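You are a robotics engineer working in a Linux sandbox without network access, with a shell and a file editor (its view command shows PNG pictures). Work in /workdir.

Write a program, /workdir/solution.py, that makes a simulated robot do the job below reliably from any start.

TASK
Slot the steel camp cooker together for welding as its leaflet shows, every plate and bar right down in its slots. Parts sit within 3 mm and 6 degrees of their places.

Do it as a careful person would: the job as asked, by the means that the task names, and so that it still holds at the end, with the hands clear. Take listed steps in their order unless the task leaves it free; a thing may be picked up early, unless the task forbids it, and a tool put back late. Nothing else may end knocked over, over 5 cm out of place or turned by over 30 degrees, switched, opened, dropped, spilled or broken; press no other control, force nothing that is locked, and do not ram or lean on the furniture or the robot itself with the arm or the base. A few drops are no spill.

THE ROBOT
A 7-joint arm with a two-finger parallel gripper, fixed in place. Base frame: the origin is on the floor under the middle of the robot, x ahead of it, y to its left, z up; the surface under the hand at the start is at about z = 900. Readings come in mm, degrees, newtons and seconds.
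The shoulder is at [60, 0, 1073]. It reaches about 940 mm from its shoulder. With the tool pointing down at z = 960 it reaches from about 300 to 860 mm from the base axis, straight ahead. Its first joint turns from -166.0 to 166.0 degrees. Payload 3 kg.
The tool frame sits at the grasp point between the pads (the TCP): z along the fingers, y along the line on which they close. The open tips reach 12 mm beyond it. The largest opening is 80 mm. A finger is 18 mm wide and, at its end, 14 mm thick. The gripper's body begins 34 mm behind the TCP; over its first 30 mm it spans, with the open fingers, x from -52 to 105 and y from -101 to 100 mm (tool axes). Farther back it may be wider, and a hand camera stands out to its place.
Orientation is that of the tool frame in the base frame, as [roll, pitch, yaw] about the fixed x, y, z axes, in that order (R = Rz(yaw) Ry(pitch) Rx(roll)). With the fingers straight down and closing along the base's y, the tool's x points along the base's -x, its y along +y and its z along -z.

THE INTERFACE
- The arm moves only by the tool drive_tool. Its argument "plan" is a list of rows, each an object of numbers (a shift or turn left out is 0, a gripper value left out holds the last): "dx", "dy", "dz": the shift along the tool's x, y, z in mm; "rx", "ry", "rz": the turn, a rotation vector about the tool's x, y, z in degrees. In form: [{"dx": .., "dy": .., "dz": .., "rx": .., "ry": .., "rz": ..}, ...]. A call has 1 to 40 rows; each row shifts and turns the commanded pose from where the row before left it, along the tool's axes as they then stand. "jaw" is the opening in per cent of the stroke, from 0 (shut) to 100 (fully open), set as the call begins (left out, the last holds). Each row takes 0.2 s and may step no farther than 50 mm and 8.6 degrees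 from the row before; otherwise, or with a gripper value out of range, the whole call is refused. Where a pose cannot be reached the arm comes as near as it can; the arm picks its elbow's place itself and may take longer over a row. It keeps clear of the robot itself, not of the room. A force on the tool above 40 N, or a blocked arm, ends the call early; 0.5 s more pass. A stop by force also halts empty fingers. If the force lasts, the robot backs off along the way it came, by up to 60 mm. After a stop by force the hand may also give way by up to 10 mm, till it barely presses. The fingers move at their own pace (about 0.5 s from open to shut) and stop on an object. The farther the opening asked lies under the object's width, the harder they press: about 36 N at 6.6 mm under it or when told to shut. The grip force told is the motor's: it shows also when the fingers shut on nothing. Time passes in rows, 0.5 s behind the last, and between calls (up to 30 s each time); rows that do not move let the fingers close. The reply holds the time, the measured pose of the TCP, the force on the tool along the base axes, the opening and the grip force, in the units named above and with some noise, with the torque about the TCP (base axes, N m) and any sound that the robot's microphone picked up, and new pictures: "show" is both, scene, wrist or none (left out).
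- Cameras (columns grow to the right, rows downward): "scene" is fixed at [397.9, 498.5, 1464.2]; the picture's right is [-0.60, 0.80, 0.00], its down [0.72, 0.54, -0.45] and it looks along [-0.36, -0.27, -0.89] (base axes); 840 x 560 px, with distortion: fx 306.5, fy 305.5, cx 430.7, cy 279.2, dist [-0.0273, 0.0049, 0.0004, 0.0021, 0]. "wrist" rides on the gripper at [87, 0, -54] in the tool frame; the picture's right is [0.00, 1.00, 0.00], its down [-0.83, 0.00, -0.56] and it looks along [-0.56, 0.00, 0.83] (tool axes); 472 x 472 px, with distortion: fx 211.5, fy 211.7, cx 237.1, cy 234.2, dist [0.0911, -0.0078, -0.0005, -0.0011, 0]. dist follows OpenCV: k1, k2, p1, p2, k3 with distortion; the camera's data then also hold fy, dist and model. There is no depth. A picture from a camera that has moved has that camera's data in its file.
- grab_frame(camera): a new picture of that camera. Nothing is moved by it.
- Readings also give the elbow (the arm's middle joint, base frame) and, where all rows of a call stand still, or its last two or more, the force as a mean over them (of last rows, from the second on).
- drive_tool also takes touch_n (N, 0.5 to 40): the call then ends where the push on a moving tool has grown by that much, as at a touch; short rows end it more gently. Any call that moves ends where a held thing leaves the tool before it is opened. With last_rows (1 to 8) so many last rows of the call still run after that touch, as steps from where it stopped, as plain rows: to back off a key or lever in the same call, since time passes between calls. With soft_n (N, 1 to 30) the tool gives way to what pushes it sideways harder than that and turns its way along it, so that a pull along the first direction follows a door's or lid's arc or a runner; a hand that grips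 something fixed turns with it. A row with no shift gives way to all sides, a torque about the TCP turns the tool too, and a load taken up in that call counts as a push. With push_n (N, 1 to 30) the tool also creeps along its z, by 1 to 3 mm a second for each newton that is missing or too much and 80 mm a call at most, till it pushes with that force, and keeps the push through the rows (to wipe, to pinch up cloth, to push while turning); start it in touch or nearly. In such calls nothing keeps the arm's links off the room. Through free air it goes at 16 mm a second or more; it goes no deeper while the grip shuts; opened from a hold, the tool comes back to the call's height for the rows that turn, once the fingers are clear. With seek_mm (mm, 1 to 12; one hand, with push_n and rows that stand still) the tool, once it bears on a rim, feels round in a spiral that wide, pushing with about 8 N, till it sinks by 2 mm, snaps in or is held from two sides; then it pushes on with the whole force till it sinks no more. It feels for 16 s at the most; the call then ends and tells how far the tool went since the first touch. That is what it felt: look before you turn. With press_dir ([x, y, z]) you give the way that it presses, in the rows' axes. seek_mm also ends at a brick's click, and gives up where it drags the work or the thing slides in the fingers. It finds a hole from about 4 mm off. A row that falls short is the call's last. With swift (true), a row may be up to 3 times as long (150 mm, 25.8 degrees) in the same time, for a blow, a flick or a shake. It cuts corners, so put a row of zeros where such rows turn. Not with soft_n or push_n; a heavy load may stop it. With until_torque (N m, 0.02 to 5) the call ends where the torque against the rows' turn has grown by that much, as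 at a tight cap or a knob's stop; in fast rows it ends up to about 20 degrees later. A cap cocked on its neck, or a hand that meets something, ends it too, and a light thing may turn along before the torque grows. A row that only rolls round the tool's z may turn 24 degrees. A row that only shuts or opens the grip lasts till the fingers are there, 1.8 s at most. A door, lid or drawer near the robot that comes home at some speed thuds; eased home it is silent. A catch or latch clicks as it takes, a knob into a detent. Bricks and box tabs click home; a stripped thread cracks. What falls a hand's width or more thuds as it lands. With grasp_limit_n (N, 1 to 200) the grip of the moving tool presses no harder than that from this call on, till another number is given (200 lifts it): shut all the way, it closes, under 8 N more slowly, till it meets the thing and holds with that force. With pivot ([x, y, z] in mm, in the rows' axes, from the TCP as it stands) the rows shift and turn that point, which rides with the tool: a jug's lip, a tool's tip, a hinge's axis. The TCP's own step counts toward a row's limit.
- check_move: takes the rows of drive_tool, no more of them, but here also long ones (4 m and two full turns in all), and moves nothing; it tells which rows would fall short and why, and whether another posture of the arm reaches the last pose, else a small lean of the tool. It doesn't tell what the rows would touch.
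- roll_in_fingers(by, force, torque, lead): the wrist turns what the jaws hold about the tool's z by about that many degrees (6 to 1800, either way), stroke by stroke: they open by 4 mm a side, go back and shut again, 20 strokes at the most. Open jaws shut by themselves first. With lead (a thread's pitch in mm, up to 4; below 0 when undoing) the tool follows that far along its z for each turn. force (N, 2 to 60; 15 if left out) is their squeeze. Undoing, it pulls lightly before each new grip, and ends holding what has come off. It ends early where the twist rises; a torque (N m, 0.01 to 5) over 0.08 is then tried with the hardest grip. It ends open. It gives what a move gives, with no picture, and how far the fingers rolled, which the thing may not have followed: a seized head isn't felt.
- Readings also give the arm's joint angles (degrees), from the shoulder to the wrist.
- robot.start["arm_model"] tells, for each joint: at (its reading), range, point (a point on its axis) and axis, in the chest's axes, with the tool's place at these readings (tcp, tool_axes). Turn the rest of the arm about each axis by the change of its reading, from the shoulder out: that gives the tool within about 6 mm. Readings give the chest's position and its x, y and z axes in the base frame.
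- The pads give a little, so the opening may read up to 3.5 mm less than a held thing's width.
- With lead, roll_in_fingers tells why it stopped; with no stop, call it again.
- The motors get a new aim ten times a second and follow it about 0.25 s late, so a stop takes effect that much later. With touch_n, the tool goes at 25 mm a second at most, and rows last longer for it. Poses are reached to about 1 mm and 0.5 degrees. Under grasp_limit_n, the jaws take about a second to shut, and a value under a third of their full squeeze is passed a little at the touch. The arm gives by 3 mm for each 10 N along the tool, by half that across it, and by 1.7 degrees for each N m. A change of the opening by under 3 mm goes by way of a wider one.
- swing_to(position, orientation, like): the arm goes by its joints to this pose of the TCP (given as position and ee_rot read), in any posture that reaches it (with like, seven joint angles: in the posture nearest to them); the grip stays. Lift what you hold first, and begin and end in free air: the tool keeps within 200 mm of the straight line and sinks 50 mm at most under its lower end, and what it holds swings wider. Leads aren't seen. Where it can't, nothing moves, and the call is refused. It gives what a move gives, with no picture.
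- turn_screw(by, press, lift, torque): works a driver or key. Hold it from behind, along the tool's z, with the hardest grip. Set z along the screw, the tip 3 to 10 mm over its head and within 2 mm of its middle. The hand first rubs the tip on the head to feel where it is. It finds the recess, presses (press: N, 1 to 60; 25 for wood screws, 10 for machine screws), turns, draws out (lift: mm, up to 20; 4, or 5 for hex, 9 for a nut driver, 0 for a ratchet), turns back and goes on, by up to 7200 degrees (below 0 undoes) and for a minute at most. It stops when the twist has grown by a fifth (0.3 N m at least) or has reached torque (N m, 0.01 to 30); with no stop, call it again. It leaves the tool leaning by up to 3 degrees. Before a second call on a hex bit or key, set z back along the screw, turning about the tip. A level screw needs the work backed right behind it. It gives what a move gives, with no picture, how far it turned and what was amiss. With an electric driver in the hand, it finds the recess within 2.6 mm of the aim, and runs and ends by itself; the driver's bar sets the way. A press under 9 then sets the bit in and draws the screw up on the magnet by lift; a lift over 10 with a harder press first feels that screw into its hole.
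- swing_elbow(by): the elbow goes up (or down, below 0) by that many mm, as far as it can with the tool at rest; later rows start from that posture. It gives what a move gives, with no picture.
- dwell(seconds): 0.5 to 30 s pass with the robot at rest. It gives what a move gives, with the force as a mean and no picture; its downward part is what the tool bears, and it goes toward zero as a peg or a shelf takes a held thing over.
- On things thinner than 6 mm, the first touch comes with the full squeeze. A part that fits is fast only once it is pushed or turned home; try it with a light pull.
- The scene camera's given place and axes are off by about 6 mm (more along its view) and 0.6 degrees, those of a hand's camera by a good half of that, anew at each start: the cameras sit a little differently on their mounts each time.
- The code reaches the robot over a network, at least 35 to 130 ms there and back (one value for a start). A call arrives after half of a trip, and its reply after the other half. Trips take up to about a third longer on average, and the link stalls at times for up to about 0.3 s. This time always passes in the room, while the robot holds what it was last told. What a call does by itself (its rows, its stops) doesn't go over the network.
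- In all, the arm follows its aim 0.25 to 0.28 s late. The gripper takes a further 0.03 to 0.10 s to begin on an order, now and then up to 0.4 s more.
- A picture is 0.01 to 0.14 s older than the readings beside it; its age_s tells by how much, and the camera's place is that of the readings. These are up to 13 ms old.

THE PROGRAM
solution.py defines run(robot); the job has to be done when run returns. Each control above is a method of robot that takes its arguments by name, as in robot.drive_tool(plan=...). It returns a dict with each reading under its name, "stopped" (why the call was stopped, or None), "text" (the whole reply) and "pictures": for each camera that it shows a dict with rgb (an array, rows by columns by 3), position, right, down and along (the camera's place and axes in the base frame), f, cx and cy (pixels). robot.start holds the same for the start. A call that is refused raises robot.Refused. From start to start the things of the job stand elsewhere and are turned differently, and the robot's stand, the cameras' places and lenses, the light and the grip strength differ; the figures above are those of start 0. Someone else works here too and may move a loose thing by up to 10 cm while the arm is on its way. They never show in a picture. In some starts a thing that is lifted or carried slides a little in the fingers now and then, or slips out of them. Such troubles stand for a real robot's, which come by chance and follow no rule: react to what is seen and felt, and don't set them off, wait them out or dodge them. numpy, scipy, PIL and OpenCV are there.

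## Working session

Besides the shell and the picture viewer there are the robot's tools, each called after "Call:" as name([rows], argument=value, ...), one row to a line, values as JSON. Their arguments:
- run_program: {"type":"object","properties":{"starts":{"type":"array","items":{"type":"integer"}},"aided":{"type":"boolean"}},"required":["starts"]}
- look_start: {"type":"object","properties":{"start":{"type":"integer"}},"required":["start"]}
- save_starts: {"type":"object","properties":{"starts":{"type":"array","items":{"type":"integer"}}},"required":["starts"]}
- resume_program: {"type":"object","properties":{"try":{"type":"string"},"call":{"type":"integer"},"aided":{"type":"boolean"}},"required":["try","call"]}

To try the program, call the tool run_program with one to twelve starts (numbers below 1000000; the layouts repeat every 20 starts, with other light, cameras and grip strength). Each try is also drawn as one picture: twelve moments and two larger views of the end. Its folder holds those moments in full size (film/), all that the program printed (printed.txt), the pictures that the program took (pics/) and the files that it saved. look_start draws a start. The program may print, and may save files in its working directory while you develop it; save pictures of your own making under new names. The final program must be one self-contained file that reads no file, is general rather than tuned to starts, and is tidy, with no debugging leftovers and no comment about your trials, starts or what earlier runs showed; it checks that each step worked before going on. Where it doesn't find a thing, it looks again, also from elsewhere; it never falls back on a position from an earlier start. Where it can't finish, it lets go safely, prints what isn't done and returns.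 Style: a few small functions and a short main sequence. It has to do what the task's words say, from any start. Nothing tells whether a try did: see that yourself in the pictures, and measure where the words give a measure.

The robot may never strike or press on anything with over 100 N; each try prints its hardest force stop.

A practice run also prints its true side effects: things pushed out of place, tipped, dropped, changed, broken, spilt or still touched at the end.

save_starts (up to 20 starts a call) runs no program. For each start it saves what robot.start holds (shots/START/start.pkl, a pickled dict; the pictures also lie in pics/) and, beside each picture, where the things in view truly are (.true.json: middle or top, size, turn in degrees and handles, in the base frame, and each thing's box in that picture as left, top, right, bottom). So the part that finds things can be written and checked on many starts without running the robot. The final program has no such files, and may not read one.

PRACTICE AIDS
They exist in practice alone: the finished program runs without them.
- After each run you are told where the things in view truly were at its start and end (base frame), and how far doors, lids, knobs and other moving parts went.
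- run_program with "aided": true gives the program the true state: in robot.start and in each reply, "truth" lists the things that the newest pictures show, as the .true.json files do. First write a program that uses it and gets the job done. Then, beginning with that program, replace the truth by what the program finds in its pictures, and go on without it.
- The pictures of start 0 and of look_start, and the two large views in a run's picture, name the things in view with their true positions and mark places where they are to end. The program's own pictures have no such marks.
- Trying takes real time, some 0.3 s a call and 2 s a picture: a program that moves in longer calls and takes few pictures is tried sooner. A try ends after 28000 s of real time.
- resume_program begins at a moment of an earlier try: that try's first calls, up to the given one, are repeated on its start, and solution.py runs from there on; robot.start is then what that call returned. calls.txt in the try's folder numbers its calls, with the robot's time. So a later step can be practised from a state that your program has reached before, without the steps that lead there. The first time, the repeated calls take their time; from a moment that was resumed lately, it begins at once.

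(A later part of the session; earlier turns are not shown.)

View /tmp/wg.png

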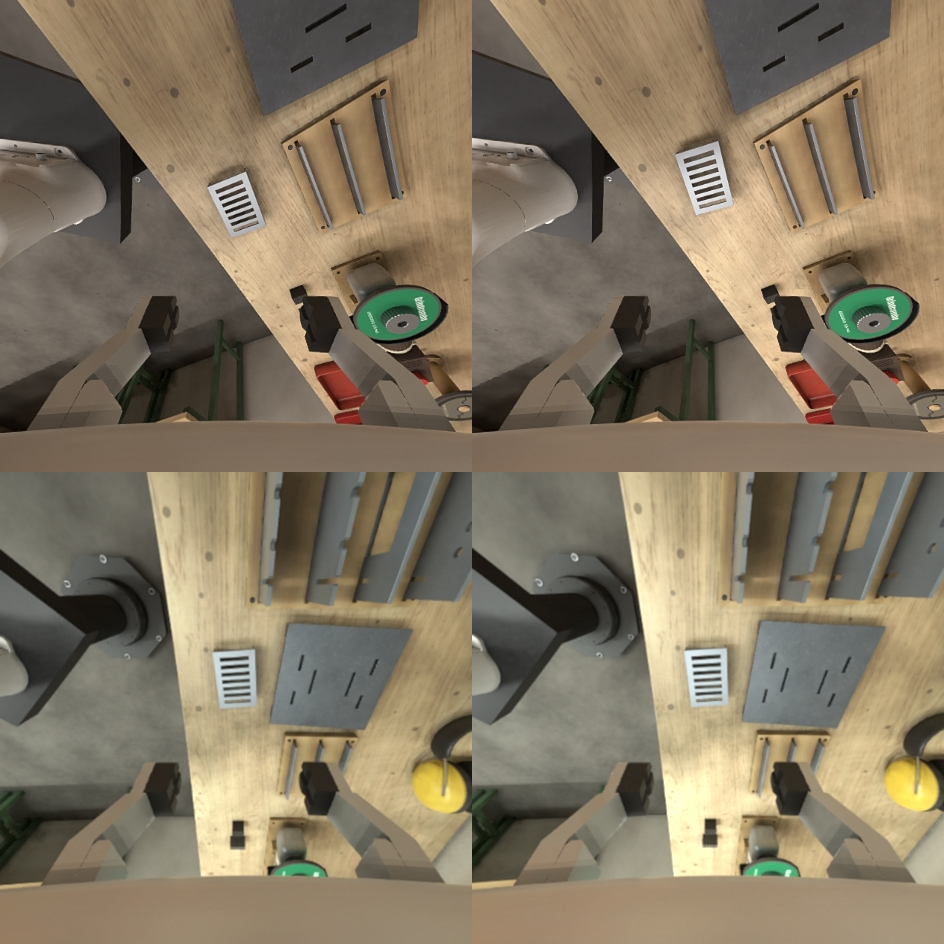

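```bash
cd /workdir; cmp solution.py runs/044_start119/solution.py && echo "same as tested"; python - <<'E'
import numpy as np
# base, grate, side, side, door, vent, bar, bar, bar: x y z turn
D={111:[(663,96,913,-11),(662,96,934,169),(609,107,971,-101),(717,86,971,-101),(652,43,976,169),(673,150,976,-11),(669,125,1024,169),(663,96,1024,169),(657,66,1024,169)],
112:[(359,436,913,-45),(359,436,934,135),(320,475,971,-135),(398,397,971,-135),(320,397,976,-45),(398,475,976,-45),(380,457,1024,-45),(359,436,1024,-45),(338,415,1024,-45)],
113:[(534,-98,913,-83),(533,-97,934,97),(528,-43,971,-173),(540,-152,971,-173),(479,-104,976,96),(588,-91,976,-83),(563,-94,1024,-84),(534,-98,1024,-84),(505,-101,1024,-84)],
114:[(452,363,913,-42),(453,363,934,138),(412,400,971,-132),(493,326,971,-132),(415,322,976,-42),(490,404,976,-42),(472,385,1024,-42),(452,363,1024,-42),(432,341,1024,-42)],
115:[(538,463,913,-51),(538,463,934,129),(504,505,971,-141),(573,420,971,-141),(495,428,976,-51),(581,498,976,-51),(562,481,1024,-51),(538,463,1024,-51),(515,444,1024,-51)],
116:[(352,493,913,134),(353,493,934,-46),(314,532,971,-136),(391,453,971,-136),(313,454,976,-46),(392,531,976,-46),(374,514,1024,-46),(352,493,1024,-46),(331,472,1024,-46)],
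117:[(332,416,913,-44),(332,417,934,136),(292,455,971,-134),(371,378,971,-134),(293,378,976,-44),(370,456,976,-44),(353,437,1024,-44),(331,416,1024,-44),(311,395,1024,-44)],
118:[(421,489,913,-55),(420,489,934,125),(389,534,971,-145),(453,444,971,-145),(376,457,976,-55),(466,520,976,-55),(445,506,1024,-55),(421,489,1024,-55),(397,472,1024,-55)],
119:[(332,493,913,133),(332,493,934,133),(295,534,971,-137),(370,453,971,-137),(292,456,976,-47),(373,530,976,-47),(354,514,1024,-47),(332,493,1024,-47),(311,473,1024,-47)]}
S={934:([(0,0)],0),971:([(55,0),(-55,0)],90),976:([(0,55),(0,-55)],0),1024:([(0,30),(0,0),(0,-30)],0)}
for k,(b,*P) in D.items():
    a=np.radians(b[3]);R=np.array([[np.cos(a),np.sin(a)],[-np.sin(a),np.cos(a)]])
    e=[min(np.linalg.norm(R@(np.array(p[:2])-b[:2])-s) for s in S[p[2]][0]) for p in P]
    t=[abs((p[3]-b[3]-S[p[2]][1]+90)%180-90) for p in P]
    print(k,'worst mm',round(max(e),1),'worst deg',max(t))
E
```

```text
same as tested
111 worst mm 1.1 worst deg 0
112 worst mm 0.3 worst deg 0
113 worst mm 1.4 worst deg 1
114 worst mm 1.2 worst deg 0
115 worst mm 1.1 worst deg 0
116 worst mm 1.0 worst deg 0
117 worst mm 1.8 worst deg 0
118 worst mm 1.0 worst deg 0
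119 worst mm 1.0 worst deg 0
```

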